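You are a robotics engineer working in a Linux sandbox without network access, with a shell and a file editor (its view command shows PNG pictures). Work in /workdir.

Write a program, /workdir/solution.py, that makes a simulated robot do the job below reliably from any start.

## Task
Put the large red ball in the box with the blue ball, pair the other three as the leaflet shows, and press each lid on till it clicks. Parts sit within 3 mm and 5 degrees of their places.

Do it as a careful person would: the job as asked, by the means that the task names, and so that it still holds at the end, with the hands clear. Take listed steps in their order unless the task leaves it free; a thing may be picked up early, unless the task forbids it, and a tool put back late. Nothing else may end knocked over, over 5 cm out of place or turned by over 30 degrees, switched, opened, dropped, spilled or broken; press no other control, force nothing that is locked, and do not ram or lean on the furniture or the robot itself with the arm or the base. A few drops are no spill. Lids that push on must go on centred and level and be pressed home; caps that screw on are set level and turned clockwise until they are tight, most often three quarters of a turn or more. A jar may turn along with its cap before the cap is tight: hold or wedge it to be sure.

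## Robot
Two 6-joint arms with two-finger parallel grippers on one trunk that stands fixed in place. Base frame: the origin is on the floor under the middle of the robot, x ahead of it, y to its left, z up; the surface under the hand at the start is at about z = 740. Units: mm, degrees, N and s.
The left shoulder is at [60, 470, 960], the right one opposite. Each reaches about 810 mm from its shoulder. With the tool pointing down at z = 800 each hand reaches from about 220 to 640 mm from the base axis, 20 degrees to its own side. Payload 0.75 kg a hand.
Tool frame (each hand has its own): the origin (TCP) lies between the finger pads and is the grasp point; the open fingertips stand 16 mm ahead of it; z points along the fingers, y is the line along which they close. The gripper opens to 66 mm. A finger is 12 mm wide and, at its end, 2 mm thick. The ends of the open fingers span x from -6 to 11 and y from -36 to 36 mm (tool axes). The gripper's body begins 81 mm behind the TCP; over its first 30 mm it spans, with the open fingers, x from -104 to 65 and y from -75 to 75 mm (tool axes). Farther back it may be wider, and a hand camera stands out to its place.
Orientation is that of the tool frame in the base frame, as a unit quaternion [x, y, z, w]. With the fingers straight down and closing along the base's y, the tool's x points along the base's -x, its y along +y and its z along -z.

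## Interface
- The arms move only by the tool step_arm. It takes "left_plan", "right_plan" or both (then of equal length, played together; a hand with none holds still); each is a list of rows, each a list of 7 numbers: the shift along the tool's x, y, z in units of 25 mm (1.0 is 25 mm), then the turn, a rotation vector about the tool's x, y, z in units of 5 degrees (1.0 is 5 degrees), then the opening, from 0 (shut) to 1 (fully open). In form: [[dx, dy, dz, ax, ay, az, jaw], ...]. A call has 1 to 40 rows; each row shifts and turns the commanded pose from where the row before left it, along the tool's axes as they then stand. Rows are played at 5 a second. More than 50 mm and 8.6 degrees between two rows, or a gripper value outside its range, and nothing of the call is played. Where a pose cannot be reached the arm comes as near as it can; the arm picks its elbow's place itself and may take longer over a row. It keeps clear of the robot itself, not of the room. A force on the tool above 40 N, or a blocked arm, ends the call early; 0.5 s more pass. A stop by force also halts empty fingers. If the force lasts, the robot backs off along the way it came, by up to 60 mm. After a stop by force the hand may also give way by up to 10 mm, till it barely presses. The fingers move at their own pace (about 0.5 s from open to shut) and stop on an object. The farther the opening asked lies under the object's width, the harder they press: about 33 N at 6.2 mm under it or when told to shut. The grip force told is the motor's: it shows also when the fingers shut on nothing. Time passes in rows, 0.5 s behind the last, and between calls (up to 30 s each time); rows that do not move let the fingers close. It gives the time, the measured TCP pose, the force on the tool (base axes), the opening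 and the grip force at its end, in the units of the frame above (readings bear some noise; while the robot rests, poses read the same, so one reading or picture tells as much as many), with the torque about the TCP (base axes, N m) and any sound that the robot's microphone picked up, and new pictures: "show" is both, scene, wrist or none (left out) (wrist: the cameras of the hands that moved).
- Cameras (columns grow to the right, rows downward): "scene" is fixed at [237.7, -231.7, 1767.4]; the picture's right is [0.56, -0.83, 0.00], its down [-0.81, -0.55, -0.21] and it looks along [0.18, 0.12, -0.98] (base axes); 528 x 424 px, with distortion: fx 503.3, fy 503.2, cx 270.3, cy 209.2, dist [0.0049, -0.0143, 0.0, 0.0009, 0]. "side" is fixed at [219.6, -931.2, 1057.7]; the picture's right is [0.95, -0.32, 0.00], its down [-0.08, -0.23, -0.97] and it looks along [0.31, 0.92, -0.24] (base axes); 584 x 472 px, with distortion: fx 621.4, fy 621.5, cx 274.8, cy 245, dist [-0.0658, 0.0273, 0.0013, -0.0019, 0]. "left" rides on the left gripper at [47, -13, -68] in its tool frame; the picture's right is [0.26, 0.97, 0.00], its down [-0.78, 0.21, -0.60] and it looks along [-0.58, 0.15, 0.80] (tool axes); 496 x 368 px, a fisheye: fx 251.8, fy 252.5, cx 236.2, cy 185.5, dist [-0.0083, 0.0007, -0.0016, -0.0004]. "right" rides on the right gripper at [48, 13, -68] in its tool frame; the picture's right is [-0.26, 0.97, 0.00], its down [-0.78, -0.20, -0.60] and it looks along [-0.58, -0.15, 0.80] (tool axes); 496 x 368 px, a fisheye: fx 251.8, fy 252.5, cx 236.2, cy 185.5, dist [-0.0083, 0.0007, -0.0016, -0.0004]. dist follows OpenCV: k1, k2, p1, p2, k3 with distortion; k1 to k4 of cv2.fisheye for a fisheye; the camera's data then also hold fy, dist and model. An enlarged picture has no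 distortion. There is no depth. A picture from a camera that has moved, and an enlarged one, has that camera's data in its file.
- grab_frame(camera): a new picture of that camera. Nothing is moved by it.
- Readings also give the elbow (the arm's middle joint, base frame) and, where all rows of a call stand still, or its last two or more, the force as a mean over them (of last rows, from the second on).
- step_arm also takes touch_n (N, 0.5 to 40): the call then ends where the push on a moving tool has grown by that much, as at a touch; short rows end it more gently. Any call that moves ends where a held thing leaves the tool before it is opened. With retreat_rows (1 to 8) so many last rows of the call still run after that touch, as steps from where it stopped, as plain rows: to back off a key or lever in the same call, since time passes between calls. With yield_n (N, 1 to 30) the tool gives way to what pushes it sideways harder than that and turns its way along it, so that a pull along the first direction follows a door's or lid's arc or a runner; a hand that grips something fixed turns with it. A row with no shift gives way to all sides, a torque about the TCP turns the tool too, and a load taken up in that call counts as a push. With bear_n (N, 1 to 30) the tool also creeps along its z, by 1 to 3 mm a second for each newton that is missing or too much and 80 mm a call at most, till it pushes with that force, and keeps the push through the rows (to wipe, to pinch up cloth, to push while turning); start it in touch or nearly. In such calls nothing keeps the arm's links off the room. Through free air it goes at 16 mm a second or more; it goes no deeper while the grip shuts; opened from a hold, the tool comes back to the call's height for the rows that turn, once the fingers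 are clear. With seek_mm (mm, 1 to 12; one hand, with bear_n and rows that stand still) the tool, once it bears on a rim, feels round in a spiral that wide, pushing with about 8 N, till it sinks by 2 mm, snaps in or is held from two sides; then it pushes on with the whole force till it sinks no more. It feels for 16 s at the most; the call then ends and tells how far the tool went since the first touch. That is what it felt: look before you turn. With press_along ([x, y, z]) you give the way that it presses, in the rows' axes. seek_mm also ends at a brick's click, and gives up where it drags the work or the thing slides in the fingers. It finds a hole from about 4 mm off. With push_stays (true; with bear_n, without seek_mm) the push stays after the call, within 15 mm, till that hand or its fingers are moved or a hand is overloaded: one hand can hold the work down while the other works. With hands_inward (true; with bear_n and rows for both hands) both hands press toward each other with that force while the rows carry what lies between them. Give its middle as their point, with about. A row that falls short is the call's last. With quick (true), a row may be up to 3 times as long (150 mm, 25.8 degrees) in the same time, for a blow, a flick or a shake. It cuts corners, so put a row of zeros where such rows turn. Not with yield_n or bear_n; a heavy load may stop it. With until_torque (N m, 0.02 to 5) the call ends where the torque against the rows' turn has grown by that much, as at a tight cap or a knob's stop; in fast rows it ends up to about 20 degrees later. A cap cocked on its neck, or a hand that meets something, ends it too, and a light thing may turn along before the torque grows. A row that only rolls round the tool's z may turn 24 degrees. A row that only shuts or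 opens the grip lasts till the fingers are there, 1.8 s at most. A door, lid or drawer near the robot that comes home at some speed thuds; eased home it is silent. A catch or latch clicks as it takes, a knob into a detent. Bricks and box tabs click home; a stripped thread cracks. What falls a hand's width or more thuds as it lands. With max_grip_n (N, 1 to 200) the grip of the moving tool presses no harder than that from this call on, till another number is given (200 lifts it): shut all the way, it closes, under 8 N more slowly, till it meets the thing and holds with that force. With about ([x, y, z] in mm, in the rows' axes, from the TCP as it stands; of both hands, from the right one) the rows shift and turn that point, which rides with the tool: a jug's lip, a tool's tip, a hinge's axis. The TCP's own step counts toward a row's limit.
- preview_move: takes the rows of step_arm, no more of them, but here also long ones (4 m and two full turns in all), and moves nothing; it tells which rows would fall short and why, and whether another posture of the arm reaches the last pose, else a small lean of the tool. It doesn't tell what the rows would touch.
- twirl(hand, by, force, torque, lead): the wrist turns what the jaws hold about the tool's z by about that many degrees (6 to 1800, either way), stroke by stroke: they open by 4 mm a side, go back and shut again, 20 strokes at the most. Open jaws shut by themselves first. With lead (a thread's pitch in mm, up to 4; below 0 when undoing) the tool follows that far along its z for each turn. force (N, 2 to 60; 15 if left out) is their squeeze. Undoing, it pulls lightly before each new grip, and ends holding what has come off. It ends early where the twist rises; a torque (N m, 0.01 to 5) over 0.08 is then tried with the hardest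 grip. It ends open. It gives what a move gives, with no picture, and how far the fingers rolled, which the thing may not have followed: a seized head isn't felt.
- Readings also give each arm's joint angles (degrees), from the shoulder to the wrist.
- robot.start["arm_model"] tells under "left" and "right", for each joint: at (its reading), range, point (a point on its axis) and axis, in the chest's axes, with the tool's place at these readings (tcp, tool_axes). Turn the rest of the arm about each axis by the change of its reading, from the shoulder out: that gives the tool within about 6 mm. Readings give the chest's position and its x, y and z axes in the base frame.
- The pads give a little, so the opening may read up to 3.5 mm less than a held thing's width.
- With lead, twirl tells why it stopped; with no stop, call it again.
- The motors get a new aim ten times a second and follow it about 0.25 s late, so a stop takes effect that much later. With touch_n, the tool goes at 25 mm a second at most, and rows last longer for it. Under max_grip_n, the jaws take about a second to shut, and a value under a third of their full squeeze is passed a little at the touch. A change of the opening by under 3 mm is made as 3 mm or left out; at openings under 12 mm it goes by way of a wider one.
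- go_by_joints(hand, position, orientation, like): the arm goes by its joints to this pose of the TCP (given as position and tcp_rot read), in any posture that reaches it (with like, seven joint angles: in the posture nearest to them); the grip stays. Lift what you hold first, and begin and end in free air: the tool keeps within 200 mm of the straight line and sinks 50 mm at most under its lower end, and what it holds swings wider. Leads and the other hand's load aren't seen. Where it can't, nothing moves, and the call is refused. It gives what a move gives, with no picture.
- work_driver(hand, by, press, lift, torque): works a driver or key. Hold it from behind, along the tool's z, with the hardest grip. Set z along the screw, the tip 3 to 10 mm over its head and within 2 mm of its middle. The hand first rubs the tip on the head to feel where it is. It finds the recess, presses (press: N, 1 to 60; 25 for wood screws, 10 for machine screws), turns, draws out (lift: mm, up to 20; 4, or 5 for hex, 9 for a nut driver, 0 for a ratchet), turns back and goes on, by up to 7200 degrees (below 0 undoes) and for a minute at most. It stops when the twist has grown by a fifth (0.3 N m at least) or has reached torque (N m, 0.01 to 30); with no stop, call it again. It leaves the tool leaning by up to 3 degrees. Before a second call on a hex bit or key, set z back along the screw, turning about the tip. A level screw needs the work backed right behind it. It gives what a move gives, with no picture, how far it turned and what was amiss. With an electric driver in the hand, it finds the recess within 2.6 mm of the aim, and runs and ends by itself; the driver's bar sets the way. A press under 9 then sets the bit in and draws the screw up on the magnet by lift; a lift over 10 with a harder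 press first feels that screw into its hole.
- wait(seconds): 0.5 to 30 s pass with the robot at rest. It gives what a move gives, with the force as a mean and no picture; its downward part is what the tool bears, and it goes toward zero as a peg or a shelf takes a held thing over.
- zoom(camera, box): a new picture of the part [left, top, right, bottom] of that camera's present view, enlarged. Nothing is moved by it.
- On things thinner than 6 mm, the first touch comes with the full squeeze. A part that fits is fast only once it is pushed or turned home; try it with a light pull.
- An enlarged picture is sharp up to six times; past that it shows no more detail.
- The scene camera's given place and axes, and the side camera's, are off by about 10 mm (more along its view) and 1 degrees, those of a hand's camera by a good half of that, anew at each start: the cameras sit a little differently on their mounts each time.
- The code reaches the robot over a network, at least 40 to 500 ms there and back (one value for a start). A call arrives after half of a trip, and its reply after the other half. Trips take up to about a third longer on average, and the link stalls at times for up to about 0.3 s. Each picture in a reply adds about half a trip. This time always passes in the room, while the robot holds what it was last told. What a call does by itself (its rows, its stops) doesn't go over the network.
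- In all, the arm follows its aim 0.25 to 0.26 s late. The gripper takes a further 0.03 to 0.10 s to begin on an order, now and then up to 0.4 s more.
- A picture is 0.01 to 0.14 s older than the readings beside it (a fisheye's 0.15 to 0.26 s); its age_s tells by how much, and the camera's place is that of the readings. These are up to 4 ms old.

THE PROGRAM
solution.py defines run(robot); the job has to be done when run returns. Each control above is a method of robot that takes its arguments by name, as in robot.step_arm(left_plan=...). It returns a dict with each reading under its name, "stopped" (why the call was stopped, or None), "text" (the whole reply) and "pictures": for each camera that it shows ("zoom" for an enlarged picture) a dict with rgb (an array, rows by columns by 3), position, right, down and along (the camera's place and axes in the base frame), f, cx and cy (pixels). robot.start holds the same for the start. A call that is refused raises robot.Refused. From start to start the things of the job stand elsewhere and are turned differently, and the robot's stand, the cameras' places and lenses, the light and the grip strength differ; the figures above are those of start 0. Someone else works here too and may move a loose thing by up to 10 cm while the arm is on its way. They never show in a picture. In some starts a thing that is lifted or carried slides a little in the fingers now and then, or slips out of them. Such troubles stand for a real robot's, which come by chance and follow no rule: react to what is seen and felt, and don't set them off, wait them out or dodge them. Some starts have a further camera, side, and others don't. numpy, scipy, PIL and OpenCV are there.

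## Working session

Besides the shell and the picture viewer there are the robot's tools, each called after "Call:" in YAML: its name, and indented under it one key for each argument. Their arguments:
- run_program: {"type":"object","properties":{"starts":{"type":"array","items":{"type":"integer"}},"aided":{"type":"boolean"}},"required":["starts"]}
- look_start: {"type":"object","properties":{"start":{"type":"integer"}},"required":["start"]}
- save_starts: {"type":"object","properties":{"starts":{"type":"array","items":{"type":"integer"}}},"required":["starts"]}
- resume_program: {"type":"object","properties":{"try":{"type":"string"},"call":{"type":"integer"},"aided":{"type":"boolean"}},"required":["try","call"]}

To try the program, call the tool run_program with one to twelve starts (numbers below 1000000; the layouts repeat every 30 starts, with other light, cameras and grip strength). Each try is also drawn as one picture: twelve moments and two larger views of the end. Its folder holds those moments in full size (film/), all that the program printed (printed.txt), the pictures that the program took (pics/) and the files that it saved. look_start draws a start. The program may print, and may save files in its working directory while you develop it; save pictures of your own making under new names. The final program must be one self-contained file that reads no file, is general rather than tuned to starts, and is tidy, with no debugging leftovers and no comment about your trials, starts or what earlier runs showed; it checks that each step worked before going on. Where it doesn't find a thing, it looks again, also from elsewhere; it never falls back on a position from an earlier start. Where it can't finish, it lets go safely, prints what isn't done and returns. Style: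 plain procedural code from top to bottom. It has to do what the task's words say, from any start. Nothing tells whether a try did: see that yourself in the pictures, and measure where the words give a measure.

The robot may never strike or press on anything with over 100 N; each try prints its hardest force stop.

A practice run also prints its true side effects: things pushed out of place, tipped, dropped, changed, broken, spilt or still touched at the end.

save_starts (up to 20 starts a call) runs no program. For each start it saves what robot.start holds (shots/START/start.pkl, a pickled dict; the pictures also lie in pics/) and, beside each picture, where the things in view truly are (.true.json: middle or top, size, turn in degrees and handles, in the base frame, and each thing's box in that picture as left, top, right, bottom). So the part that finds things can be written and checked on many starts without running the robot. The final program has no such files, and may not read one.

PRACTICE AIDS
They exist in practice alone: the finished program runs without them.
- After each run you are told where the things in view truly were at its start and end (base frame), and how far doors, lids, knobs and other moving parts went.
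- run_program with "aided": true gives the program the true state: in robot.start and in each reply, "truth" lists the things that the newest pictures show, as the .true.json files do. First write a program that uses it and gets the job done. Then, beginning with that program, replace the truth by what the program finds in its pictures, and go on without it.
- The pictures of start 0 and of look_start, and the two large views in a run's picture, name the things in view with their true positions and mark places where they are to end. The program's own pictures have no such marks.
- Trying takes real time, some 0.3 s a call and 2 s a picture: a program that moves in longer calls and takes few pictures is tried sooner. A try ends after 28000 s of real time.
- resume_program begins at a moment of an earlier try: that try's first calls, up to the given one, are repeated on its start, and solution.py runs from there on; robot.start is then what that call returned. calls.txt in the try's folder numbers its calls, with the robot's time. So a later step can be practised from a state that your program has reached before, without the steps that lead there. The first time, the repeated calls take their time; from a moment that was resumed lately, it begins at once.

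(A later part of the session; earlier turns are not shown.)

```bash
cd /workdir && ls && ls src dev && wc -l src/* dev/* && cat src/p1_geometry.py
```

```text
dev
pics
runs
shots
solution.py
src
start0
tmp
dev:
a1.py
a2.py
a3.py
a4.py
a5.py
a6.py
e1.py
exp_base.py
f1.py
g1.py
g2.py
geo.py
hook.py
lib.py
mont.py
s1.py
s2.py
truth.py

src:
p1_geometry.py
p2_edges.py
p3_finding.py
p4_arms.py
  193 src/p1_geometry.py
  195 src/p2_edges.py
  193 src/p3_finding.py
  308 src/p4_arms.py
   12 dev/a1.py
   22 dev/a2.py
   27 dev/a3.py
   30 dev/a4.py
   12 dev/a5.py
   15 dev/a6.py
   20 dev/e1.py
   66 dev/exp_base.py
   50 dev/f1.py
    6 dev/g1.py
   27 dev/g2.py
   25 dev/geo.py
   45 dev/hook.py
    9 dev/lib.py
   13 dev/mont.py
   28 dev/s1.py
   33 dev/s2.py
   15 dev/truth.py
 1344 total
"""Pairs the loose balls with those in the sample boxes and presses the four lids on."""
import cv2
import numpy as np
from scipy.spatial.transform import Rotation

# The leaflet's steps in their order: (loose ball, the boxed ball that it joins).
PAIRS = (("red", "blue"), ("yellow", "green"), ("white", "orange"), ("pink", "black"))
HANDS = ("left", "right")
SIDE = {"left": 1, "right": -1}

# Sizes in mm. Heights on the rack are counted from the table.
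TABLE = 740.0
BALL = 11.0
BOX_Y = (120.0, 40.0, -40.0, -120.0)
SEAT_X, SEAT_Z = 17.0, 23.0
SHOULDER_Z, RIM_Z = 22.0, 30.0
LID = np.array([37.0, 24.0, 9.4])
LEAFLET_HALF, LEAFLET_SLOPE = 205.0, 62.0
UP = np.array([0.0, 0.0, 1.0])

# The arms: widest opening, the frame between the fingertips, and figures for the six joints in degrees.
OPEN = 66.0
TIPS = np.array([[1, 0, 0, 3.3], [0, 1, 0, 0], [0, 0, 1, 16], [0, 0, 0, 1]])
SAG = np.array([0, -0.14, -0.2, -0.7, -0.7, 0])
DRAG = np.array([0.22, 0.15, 0.15, 0.15, 0.15, 0.4])
DRAG_PER_LOAD = np.array([0, 0.08, 0.09, 0.1, 0.1, 0])
LEAST_STEP = np.array([0.025, 0.03, 0.06, 0.1, 0.1, 0.2])
AIM_LIMITS = np.array([[-170, -80, 8, -173, 1, -174], [170, 80.8, 160, 173, 125, 174]])

# Tints under white light, each scaled to its largest channel.
TABLE_TINT = np.array([1.0, 0.915, 0.76])
TINTS = {"red": (1, 0.17, 0.15), "yellow": (1, 0.84, 0.2), "white": (1, 0.99, 0.97), "pink": (1, 0.61, 0.76),
         "blue": (0.17, 0.41, 1), "green": (0.16, 1, 0.4), "orange": (1, 0.5, 0.24), "black": (1, 1, 1)}


# ---------------------------------------------------------------- poses

def turn(vector):
    return Rotation.from_rotvec(vector, degrees=True).as_matrix()


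def turn_of(matrix):
    return Rotation.from_matrix(matrix).as_rotvec(degrees=True)


def about_y(angle):
    c, s = np.cos(np.radians(angle)), np.sin(np.radians(angle))
    return np.array([[c, 0, s], [0, 1, 0], [-s, 0, c]])


def about_z(angle):
    c, s = np.cos(np.radians(angle)), np.sin(np.radians(angle))
    return np.array([[c, -s, 0], [s, c, 0], [0, 0, 1]])


def pose(position, axes=np.eye(3)):
    frame = np.eye(4)
    frame[:3, :3], frame[:3, 3] = axes, position
    return frame


def inverse(frame):
    return pose(-frame[:3, 3] @ frame[:3, :3], frame[:3, :3].T)


def apply(frame, points):
    return np.asarray(points, float) @ frame[:3, :3].T + frame[:3, 3]


def raised(frame, height):
    return pose(height * UP) @ frame


def nudge(step, centre):
    """The motion that turns by step[3:] about centre and shifts by step[:3]."""
    axes = turn(step[3:])
    return pose(centre - axes @ centre + step[:3], axes)


def gap(frame, other):
    """Shift and turn that lead from other to frame."""
    return np.r_[frame[:3, 3] - other[:3, 3], turn_of(frame[:3, :3] @ other[:3, :3].T)]


def heading(frame):
    return np.degrees(np.arctan2(frame[1, 0], frame[0, 0]))


def tilt(frame):
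    return np.degrees(np.arccos(np.clip(frame[2, 2], -1, 1)))


def unit(vectors):
    return vectors / (np.linalg.norm(vectors, axis=-1, keepdims=True) + 1e-12)


def length(vector):
    return float(np.linalg.norm(vector))


# ---------------------------------------------------------------- cameras

def told_camera(picture):
    axes = np.array([picture["right"], picture["down"], picture["along"]]).T
    return pose(picture["position"], Rotation.from_matrix(axes).as_matrix())


def project(picture, points):
    """Pixels of points that are given in the camera's frame."""
    x, y, z = points[..., 0], points[..., 1], points[..., 2]
    if picture.get("model") == "fisheye":
        k = picture["dist"]
        radius = np.hypot(x, y) + 1e-9
        angle = np.arctan2(radius, z)
        a2 = np.minimum(angle * angle, 2.5)
        scale = angle * (1 + a2 * (k[0] + a2 * (k[1] + a2 * (k[2] + a2 * k[3])))) / radius
        x, y = x * scale, y * scale
    else:
        z = np.maximum(z, 1.0)
        x, y = x / z, y / z
        if picture.get("dist") is not None:
            k1, k2, p1, p2, k3 = picture["dist"]
            r2 = np.minimum(x * x + y * y, 1.0)
            gain = 1 + r2 * (k1 + r2 * (k2 + r2 * k3))
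            x, y = (x * gain + 2 * p1 * x * y + p2 * (r2 + 2 * x * x),
                    y * gain + 2 * p2 * x * y + p1 * (r2 + 2 * y * y))
    return np.stack([picture["cx"] + picture["f"] * x,
                     picture["cy"] + picture.get("fy", picture["f"]) * y], -1)


def rays(picture, pixels):
    """Unit directions in the camera's frame for pixels."""
    focal = np.array([picture["f"], picture.get("fy", picture["f"])])
    pixels = np.asarray(pixels, float)
    flat = (pixels - [picture["cx"], picture["cy"]]) / focal
    for _ in range(6):
        if picture.get("model") == "fisheye":
            angle = np.linalg.norm(flat, axis=-1, keepdims=True)
            ray = np.concatenate([unit(flat) * np.sin(angle), np.cos(angle)], -1)
        else:
            ray = unit(np.concatenate([flat, np.ones_like(flat[..., :1])], -1))
        flat = flat + (pixels - project(picture, 1000 * ray)) / focal
    return ray


def pixels_of(picture, points):
    return project(picture, apply(inverse(picture["camera"]), points))


def on_level(picture, pixels, height):
    """Where the rays of these pixels meet a level plane."""
    camera = picture["camera"]
    ray = rays(picture, pixels) @ camera[:3, :3].T
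    return camera[:3, 3] + ray * ((height - camera[2, 3]) / np.minimum(ray[..., 2:], -1e-3))


def sample(image, pixels):
    """Interpolated values of an image at pixels."""
    flat = np.asarray(pixels, np.float32).reshape(-1, 1, 2)
    parts = [cv2.remap(image, flat[i:i + 30000], None, cv2.INTER_LINEAR, borderMode=cv2.BORDER_REPLICATE)
             for i in range(0, len(flat), 30000)]
    return np.concatenate(parts or [np.zeros(0)]).reshape(np.shape(pixels)[:-1] + image.shape[2:])


def in_view(picture, pixels):
    """Which pixels lie in the picture and are hidden neither by a finger nor by the lens's rim."""
    rows, columns = picture["free"].shape
    u = np.clip(np.rint(pixels[..., 0]), 0, columns - 1).astype(int)
    v = np.clip(np.rint(pixels[..., 1]), 0, rows - 1).astype(int)
    return picture["free"][v, u]


def disc(radius):
    return cv2.getStructuringElement(cv2.MORPH_ELLIPSE, (2 * int(radius) + 1,) * 2)


def prepared(picture, balance=1.0):
    """Adds the layers that edges are sought in: brightness, and warmth (tan is high, clear plastic low)."""
    picture = dict(picture)
    rgb = cv2.GaussianBlur(np.asarray(picture["rgb"] * balance, np.float32), (0, 0), 0.6)
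    rgb /= np.percentile(rgb.mean(2), 85) + 1e-6
    free = np.zeros(rgb.shape[:2], bool)
    free[3:-3, 3:-3] = True
    if picture.get("model") == "fisheye":
        v, u = np.indices(free.shape)
        free &= np.hypot(u - picture["cx"], v - picture["cy"]) < 1.05 * picture["f"]
    picture.update(colour=rgb, layers=np.dstack([rgb.mean(2), 3 * warmth(rgb)]), free=free,
                   camera=told_camera(picture))
    return picture


def warmth(rgb):
    return (rgb[..., 0] - 0.5 * (rgb[..., 1] + rgb[..., 2])) / (rgb.mean(-1) + 0.1)
```

```bash
cd /workdir && cat src/p2_edges.py src/p3_finding.py
```

```text
# ---------------------------------------------------------------- edge models and their fit

def edge_points(start, end, higher, layer, spacing, weight=1.0):
    """Rows of: point, direction, side on which the layer is higher, layer, weight."""
    start, end = np.array(start, float), np.array(end, float)
    count = max(2, int(length(end - start) / spacing))
    points = start + np.outer((np.arange(count) + 0.5) / count, end - start)
    return np.c_[points, np.tile(np.r_[unit(end - start), higher, layer, weight], (count, 1))]


def rectangle_points(centre, half_x, half_y, inside, layer, spacing, weight=1.0):
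    corners = np.array(centre) + np.array([[-1, -1, 0], [1, -1, 0], [1, 1, 0], [-1, 1, 0]]) * [half_x, half_y, 0]
    inward = np.array([[0, 1, 0], [-1, 0, 0], [0, -1, 0], [1, 0, 0]])
    return np.vstack([edge_points(corners[i], corners[(i + 1) % 4], inside * inward[i], layer, spacing, weight)
                      for i in range(4)])


def hidden_by_block(points, eye, low, high):
    way = eye - points
    way = np.where(np.abs(way) < 1e-9, 1e-9, way)
    a, b = (np.array(low) - points) / way, (np.array(high) - points) / way
    enter, leave = np.minimum(a, b).max(1), np.maximum(a, b).min(1)
    return (enter < leave) & (leave > 0) & (enter < 1)


def hidden_by_ball(points, eye, centre, radius):
    way = unit(eye - points)
    along = ((centre - points) * way).sum(1)
    return (along > 0) & (np.linalg.norm(points + along[:, None] * way - centre, axis=1) < radius)


def rack_edges(eye, lidded=(), balls=()):
    """The rack's edges that can be seen from eye, all in the rack's frame."""
    parts = [rectangle_points((-12.7, 0, 8), 62.2, 165, -1, 1, 6, 0.5),
             rectangle_points((-12.7, 0, 0), 62.2, 165, -1, 1, 6, 0.3)]
    parts[0] = parts[0][((eye - parts[0][:, :3]) * parts[0][:, 6:9]).sum(1) < 0]
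    blocks = [((-74.7, -164.8, 0.1), (49.3, 164.8, 7.8))]
    for box, y in enumerate(BOX_Y):
        parts.append(rectangle_points((-58.1, y, 8.1), 13, 28, 1, 0, 3))
        parts.append(rectangle_points((0, y, SHOULDER_Z), 37, 24, 1, 0, 3, 0.4 if box in lidded else 1))
        if box not in lidded:
            rim = rectangle_points((0, y, RIM_Z), 33.2, 20.2, 1, 0, 2.5)
            outward = -((eye - rim[:, :3]) * rim[:, 6:9]).sum(1) / (eye[2] - RIM_Z)
            parts.append(rim[(outward > 0.1) | (outward < -0.6)])
            parts.append(rectangle_points((0, y, RIM_Z - 0.2), 29.8, 16.8, -1, 0, 2.5, 0.6))
        else:
            blocks.append(((-37, y - 24, SHOULDER_Z + 1), (37, y + 24, SHOULDER_Z + 19)))
        blocks += [((-41.5, y - 28.5, 8), (41.5, y + 28.5, 15)), ((-36.8, y - 23.8, 8), (36.8, y + 23.8, 21.8)),
                   ((-33.4, y - 20.4, 8), (33.4, y + 20.4, 29.6))]
    edges = np.vstack(parts)
    for low, high in blocks:
        edges = edges[~hidden_by_block(edges[:, :3], eye, low, high)]
    for centre in [np.array([SEAT_X, y, SEAT_Z]) for y in BOX_Y] + list(balls):
        edges = edges[~hidden_by_ball(edges[:, :3], eye, centre, BALL + 0.7)]
    return edges


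def ball_edges(eye):
    """The outline of a ball that lies at the origin."""
    toward = unit(eye)
    first = unit(np.cross(toward, np.eye(3)[np.abs(toward).argmin()]))
    angles = np.linspace(0, 2 * np.pi, 90, endpoint=False)[:, None]
    spoke = np.cos(angles) * first + np.sin(angles) * np.cross(toward, first)
    sine = min(BALL / length(eye), 0.9)
    points = BALL * (sine * toward + np.sqrt(1 - sine * sine) * spoke)
    return np.c_[points, np.cross(toward, spoke), spoke, np.full(90, 2), np.ones(90)]


def lid_edges(eye):
    """The outline of a lid that lies at the origin."""
    parts = []
    for along in range(3):
        first, second = np.eye(3)[(along + 1) % 3], np.eye(3)[(along + 2) % 3]
        half = np.eye(3)[along] * (LID - 1)
        for a in (first, -first):
            for b in (second, -second):
                middle = (a + b) * LID
                if ((eye - middle) @ a > 0) != ((eye - middle) @ b > 0):
                    parts.append(edge_points(middle - half, middle + half, a + b, 1, 1.0))
    return np.vstack(parts)


def finger_section(opening, back, side):
    """Corners of a finger's cross-section, that far back from its tip, in the frame between the tips."""
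    inner, outer = opening / 2 + 0.099 * back, opening / 2 + 1.93 + 0.426 * min(back, 58)
    front, rear = 4.9 + 0.202 * back + 0.8 * max(back - 54, 0), -4.9 - 0.361 * back
    return np.array([[front, side * outer, -back], [front, side * inner, -back],
                     [rear, side * inner, -back], [rear, side * outer, -back]])


def finger_edges(opening):
    parts = []
    for side in (-1, 1):
        tip, near, far = (finger_section(opening, back, side) for back in (0, 1, 36))
        parts += [edge_points(near[0], far[0], (0, side, 0), 0, 1.0), edge_points(near[2], far[2], (-1, 0, 0), 0, 1.0),
                  edge_points(tip[1] - [1, 0, 0], tip[2] + [1, 0, 0], (0, 0, 1), 0, 0.6)]
    return np.vstack(parts)


def edge_view(picture, seen, edges):
    """Pixels of edge points, and the normals there that point to the higher side."""
    at, ahead, beside = (project(picture, apply(seen, edges[:, :3] + 0.2 * offset))
                         for offset in (0, edges[:, 3:6], edges[:, 6:9]))
    normal = unit(ahead - at) @ np.array([[0, 1], [-1, 0]])
    return at, normal * np.sign(((beside - at) * normal).sum(1, keepdims=True))


def edge_slopes(picture, at, normal, layer, reach):
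    """The layer's rise along each normal, in half pixels from -reach to reach. Layer 2 is any change of colour."""
    steps = np.arange(-reach - 1, reach + 1.1, 0.5)
    line = at[:, None] + steps[None, :, None] * normal[:, None]
    across = (normal @ np.array([[0, 1], [-1, 0]]))[:, None]
    values, colours = (sum(sample(picture[name], line + k * across) for k in (-1.5, 0, 1.5)) / 3
                       for name in ("layers", "colour"))
    change = np.linalg.norm(colours[:, 4:] - colours[:, :-4], axis=2)
    slopes = np.dstack([values[:, 4:] - values[:, :-4], change])
    return steps[2:-2], slopes[np.arange(len(at)), :, layer.astype(int)]


def refine_fit(picture, seen, guess, model, centre, spread, reaches):
    """Pulls the pose of a model in the camera's frame onto the edges in the picture."""
    failed = dict(seen=seen, score=0.0, share=0.0, count=0, doubt=np.diag(spread ** 2))
    for reach in reaches:
        edges = model(inverse(seen)[:3, 3])
        at, normal = edge_view(picture, seen, edges)
        keep = in_view(picture, at)
        edges, at, normal = edges[keep], at[keep], normal[keep]
        if len(edges) < 20:
            return failed
        steps, slope = edge_slopes(picture, at, normal, edges[:, 9], reach + 1)
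        before, middle, after = slope[:, :-2], slope[:, 1:-1], slope[:, 2:]
        strength = np.where((middle >= before) & (middle > after), np.clip(middle / 0.12 - 0.15, 0, 1), 0)
        offsets = steps[1:-1] + 0.25 * (before - after) / np.minimum(before - 2 * middle + after, -1e-6)
        offsets = np.where(strength > 0, offsets, 0)
        jacobian = np.stack([((project(picture, apply(seen @ nudge(0.05 * step, centre), edges[:, :3])) - at)
                              * normal).sum(1) / 0.05 for step in np.eye(6)], 1)
        so_far = gap(inverse(guess) @ seen @ pose(centre), pose(centre))
        step, index = np.zeros(6), np.arange(len(at))
        for width in (0.7 * reach, 0.5 * reach, 0.35 * reach):
            miss = offsets - (jacobian @ step)[:, None]
            liking = strength / (1 + (miss / width) ** 2) ** 2
            best = liking.argmax(1)
            weight = liking[index, best] * edges[:, 10]
            normal_matrix = jacobian.T @ (jacobian * weight[:, None]) + np.diag(spread ** -2.0)
            step = np.linalg.solve(normal_matrix, jacobian.T @ (weight * offsets[index, best]) - so_far / spread ** 2)
        seen = seen @ nudge(step, centre)
    penalty = 0.3 * (((so_far + step) / spread) ** 2).sum()
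    return dict(seen=seen, score=weight.sum() - penalty, share=weight.sum() / edges[:, 10].sum(), count=len(edges),
                doubt=np.linalg.inv(normal_matrix))


def likely_poses(picture, guess, model, centre, spread, wanted):
    """Poses about the guess at which the model lies on edges, found by a shrinking random search."""
    edges = model(inverse(guess)[:3, 3])
    at, normal = edge_view(picture, guess, edges)
    size = np.array(picture["free"].shape[::-1])
    near = np.flatnonzero((np.abs(at - size / 2) < size / 2 + 20).all(1))
    near = near[::max(1, len(near) // 250)]
    if len(near) < 20:
        return []
    edges, normal = edges[near], normal[near]
    layer, index = edges[:, 9].astype(int), np.arange(len(edges))
    random = np.random.default_rng(0)
    steps = random.normal(size=(1500, 6)) * spread
    for blur, scatter in ((3.0, 0.25), (2.0, 0.1), (1.3, 0.0)):
        layers = cv2.GaussianBlur(picture["layers"], (0, 0), blur)
        points = np.einsum("nij,mj->nmi", turn(steps[:, 3:]), edges[:, :3] - centre) + centre + steps[:, None, :3]
        at = project(picture, apply(guess, points))
        slope = sum(sample(np.gradient(layers, axis=1 - axis), at)[:, index, layer] * normal[:, axis]
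                    for axis in (0, 1))
        score = (np.clip(slope * blur / 0.06, -0.5, 1) * in_view(picture, at) * edges[:, 10]).sum(1)
        order = np.argsort(0.3 * ((steps / spread) ** 2).sum(1) - score)[:40]
        steps, at = steps[order], at[order]
        if scatter:
            steps = np.vstack([steps, np.repeat(steps, 15, 0) + random.normal(size=(600, 6)) * spread * scatter])
    chosen = []
    for i in range(len(steps)):
        if len(chosen) < wanted and all(np.abs(at[i] - at[j]).mean() > 1.5 for j in chosen):
            chosen.append(i)
    return [guess @ nudge(steps[i], centre) for i in chosen]


def fit_model(picture, guess, model, centre, spread, enough):
    """Best pose of a model in the camera's frame; spread is the guess's doubt in mm and degrees about centre."""
    centre, spread = np.array(centre, float), np.array(spread, float)
    reaches = (8, 6, 4, 3, 2.5, 2.5)
    best = refine_fit(picture, guess, guess, model, centre, spread, reaches)
    if best["share"] < enough:
        for start in likely_poses(picture, guess, model, centre, spread, 4):
            fit = refine_fit(picture, start, guess, model, centre, spread, reaches[1:])
            if fit["score"] > best["score"]:
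                best = fit
    return best


# ---------------------------------------------------------------- finding things in a picture

def flat_view(picture, frame, half_x, half_y, step):
    """The picture as it falls on the x-y plane of a frame, with the place of each cell."""
    x, y = np.mgrid[-half_x:half_x + 0.01:step, -half_y:half_y + 0.01:step]
    places = apply(frame, np.dstack([x, y, 0 * x]))
    pixels = pixels_of(picture, places)
    return dict(rgb=sample(picture["colour"], pixels), seen=in_view(picture, pixels), places=places, step=step)


def table_view(picture, height, step):
    """A view from above of the whole work area, in which the table is as bright as 1."""
    view = flat_view(picture, pose([500, 0, TABLE + height]), 340, 560, step)
    sight = unit(picture["camera"][:3, 3] - view["places"])
    view["seen"] &= sight[..., 2] > 0.62
    tan = view["seen"] & (np.abs(warmth(view["rgb"]) - 0.16) < 0.04)
    if tan.sum() > 50:
        view["rgb"] /= np.percentile(view["rgb"][tan].mean(1), 60)
    return view


def colour_balance(picture):
    """Gains that give the table, the commonest light colour in the work area, its tint under white light."""
    view = flat_view(prepared(picture), pose([450, 50, TABLE]), 170, 380, 5)
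    colours = view["rgb"][view["seen"]]
    colours = colours[colours.mean(1) > 0.6 * np.percentile(colours.mean(1), 85)]
    tints = colours / colours.mean(1, keepdims=True)
    alike = np.linalg.norm(tints[::40, None] - tints[None], axis=2) < 0.03
    votes = alike.sum(1) * (warmth(tints[::40]) > np.percentile(warmth(tints), 5) + 0.06)
    return TABLE_TINT / np.median(tints[alike[votes.argmax()]], axis=0)


def likeness(rgb, colour):
    """How well colours suit a ball, from 0 to 1."""
    top = rgb.max(-1)
    miss = np.linalg.norm(rgb / (top[..., None] + 1e-6) - np.float32(TINTS[colour]), axis=-1)
    if colour == "white":
        return np.clip(1.8 - miss / 0.11, 0, 1) * np.clip((top - 0.45) / 0.3, 0, 1)
    if colour == "black":
        return np.clip(1.5 - miss / 0.3, 0, 1) * np.clip((0.6 - top) / 0.15, 0, 1)
    return np.clip(1.6 - miss / 0.17, 0, 1) * np.clip(top / 0.2, 0, 1)


def within(view, frame, half_x, half_y):
    local = apply(inverse(frame), view["places"])
    return (np.abs(local[..., 0]) < half_x) & (np.abs(local[..., 1]) < half_y)


def coolness(view):
    """1 where a cell is light and greyer than the table, as paper, the rack and the lids are."""
    rgb = view["rgb"]
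    return np.clip((0.135 - warmth(rgb)) / 0.06, 0, 1) * (rgb.mean(2) > 0.55) * view["seen"]


def pattern_scores(view, layer, pattern, size, angles):
    """For each cell, the best agreement of a turned pattern(x, y) with a layer, and the angle of that."""
    cells = int(size / view["step"])
    x, y = np.mgrid[-cells:cells + 1, -cells:cells + 1] * view["step"]
    scores = []
    for angle in np.radians(angles):
        kernel = pattern(x * np.cos(angle) + y * np.sin(angle), y * np.cos(angle) - x * np.sin(angle))
        kernel = np.where(kernel > 0, kernel / kernel[kernel > 0].sum(), kernel / -kernel[kernel < 0].sum())
        scores.append(cv2.filter2D(np.float32(layer), -1, np.float32(kernel), borderType=cv2.BORDER_CONSTANT))
    return np.max(scores, 0), np.asarray(angles)[np.argmax(scores, 0)]


def peaks(score, apart, count):
    """The cells of the highest scores that lie some cells apart."""
    score, found = np.float32(score).copy(), []
    for _ in range(count):
        cell = np.unravel_index(score.argmax(), score.shape)
        found.append(cell)
        cv2.circle(score, (int(cell[1]), int(cell[0])), int(apart), -9.0, -1)
    return found


def rack_pattern(x, y):
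    across = np.abs(y % 80 - 40)
    plate = (np.abs(x + 12.5) < 62) & (np.abs(y) < 165)
    label = (np.abs(x + 58) < 13) & (across < 28)
    wall = (np.abs(x) < 37) & (across < 24) & ((np.abs(x) > 29) | (across > 16))
    return plate * (2.0 * (label | wall) - 1)


def find_rack(picture):
    """The rack's frame on the table as this camera's data have it, or None."""
    view = table_view(picture, 18, 3.0)
    layer = np.clip(view["rgb"].mean(2), 0.6, 1.5) * view["seen"]
    score, angle = pattern_scores(view, layer, rack_pattern, 185, np.arange(-45, 46, 3))
    fits = []
    for cell in peaks(score, 12, 3):
        guess = pose([*view["places"][cell][:2], TABLE], about_z(angle[cell]))
        fits.append(fit_model(picture, inverse(picture["camera"]) @ guess, rack_edges, (0, 0, 20),
                              (6, 6, 15, 0.8, 0.8, 2), 0.9))
    fit = max(fits, key=lambda one: one["score"])
    return picture["camera"] @ fit["seen"] if fit["share"] > 0.5 else None


def leaflet_pattern(x, y):
    paper = (x > 0) & (x < 25) & (np.abs(y) < LEAFLET_HALF)
    return 2.0 * paper - ((np.abs(x) < 25) & (np.abs(y) < LEAFLET_HALF + 40))


def find_leaflet(picture, rack):
    """The middle of the standing leaflet's foot, with x pointing behind it, or None."""
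    view = table_view(picture, 0, 3.0)
    behind = apply(inverse(rack), view["places"])[..., 0] > 60
    score, angle = pattern_scores(view, coolness(view) * behind, leaflet_pattern, 250, np.arange(-40, 41, 1.5))
    cell = peaks(score * within(view, rack, 400, 280), 1, 1)[0]
    return pose(view["places"][cell], about_z(angle[cell])) if score[cell] > 0.45 else None


def on_leaflet(view, leaflet):
    if leaflet is None:
        return np.zeros(view["seen"].shape, bool)
    local = apply(inverse(leaflet), view["places"])
    return (local[..., 0] > -3) & (np.abs(local[..., 1]) < LEAFLET_HALF + 8 + 0.8 * local[..., 0])


def lid_pattern(x, y):
    outside = np.maximum(np.abs(x) - LID[0], np.abs(y) - LID[1])
    return 1.0 * (outside < 0) - ((outside > 4) & (outside < 12))


def fit_lid(picture, guess, spread):
    """A lid's frame near the guess, and the share of its outline that was found."""
    fit = fit_model(picture, inverse(picture["camera"]) @ guess, lid_edges, (0, 0, 0), spread, 0.85)
    return picture["camera"] @ fit["seen"], fit["share"] * (fit["count"] > 70)


def find_lids(picture, rack, leaflet):
    """Frames of the lids that lie loose on the table, the plainest first."""
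    view = table_view(picture, LID[2], 2.0)
    taken = within(view, rack @ pose([-12.5, 0, 0]), 64, 167) | on_leaflet(view, leaflet)
    score, angle = pattern_scores(view, coolness(view) * ~taken, lid_pattern, 62, np.arange(-90, 90, 6))
    lids = []
    for cell in peaks(score, 22, 6):
        if score[cell] > 0.5:
            lid, share = fit_lid(picture, pose(view["places"][cell], about_z(angle[cell])), (3, 3, 0.5, 0.1, 0.1, 4))
            if share > 0.5 and score[cell] + share > 1.2:
                lids.append(lid)
    return lids


def ball_scores(view, colour, radius):
    """For each cell, how much it looks like the middle of a round thing of that colour."""
    cells = int(1.7 * radius / view["step"])
    x, y = np.mgrid[-cells:cells + 1, -cells:cells + 1] * view["step"]
    far, angle = np.hypot(x, y) / radius, np.arctan2(y, x)
    smooth = cv2.GaussianBlur(view["rgb"], (0, 0), 0.7 / view["step"])
    gx, gy = (np.gradient(smooth, view["step"], axis=axis) for axis in (0, 1))
    power = (gx * gx + gy * gy).sum(2) + 0.02 ** 2
    ring = np.exp(-((far - 1) / 0.1) ** 2)
    ring, core = ring / ring.sum(), (far < 0.8) / (far < 0.8).sum()
    rounded = sum(cv2.filter2D(np.float32(field.sum(2) / power * view["seen"]), -1, np.float32(ring * wave))
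                  for field, wave in ((gx * gx - gy * gy, np.cos(2 * angle)), (2 * gx * gy, np.sin(2 * angle))))
    coloured = cv2.filter2D(np.float32(likeness(view["rgb"], colour) * view["seen"]), -1, np.float32(core))
    return np.maximum(rounded, 0) * coloured


def find_ball(picture, colour, rack, leaflet):
    """The likeliest place of a ball in the whole work area, and its score."""
    view = table_view(picture, BALL + 3, 1.25)
    score = ball_scores(view, colour, BALL) * ~on_leaflet(view, leaflet)
    for side in (-1, 1):
        score[within(view, rack @ pose([-3, side * 176, 0]), 9, 9)] = 0
    cell = peaks(score, 1, 1)[0]
    return view["places"][cell], float(score[cell])


def fit_ball(picture, colour, near, reach, depth):
    """A ball's middle, sought up to reach across the line of sight and depth along it; None if it isn't there."""
    camera = picture["camera"]
    sight = unit(near - camera[:3, 3])
    across = unit(np.cross(camera[:3, 1], sight))
    axes = np.c_[across, np.cross(sight, across), sight]
    distance = length(near - camera[:3, 3])
    view = flat_view(picture, pose(near, axes), reach + 16, reach + 16, 0.6)
    inside = np.linalg.norm(view["places"] - near, axis=2) <= reach
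    top, guess = 0.0, near
    for scale in 1 + np.array([0, -0.75, 0.75, -1.5, 1.5]) * depth / distance:
        score = ball_scores(view, colour, BALL / scale) * inside
        cell = peaks(score, 1, 1)[0]
        if score[cell] > top + 0.01:
            top, guess = score[cell], camera[:3, 3] + scale * (view["places"][cell] - camera[:3, 3])
    if top < 0.12:
        return None
    seen = inverse(camera) @ pose(guess, axes)
    fit = refine_fit(picture, seen, seen, ball_edges, np.zeros(3), np.array([2, 2, depth, 0.01, 0.01, 0.01]),
                     (4, 3, 2, 2))
    return (camera @ fit["seen"])[:3, 3] if fit["share"] > 0.5 else None
```

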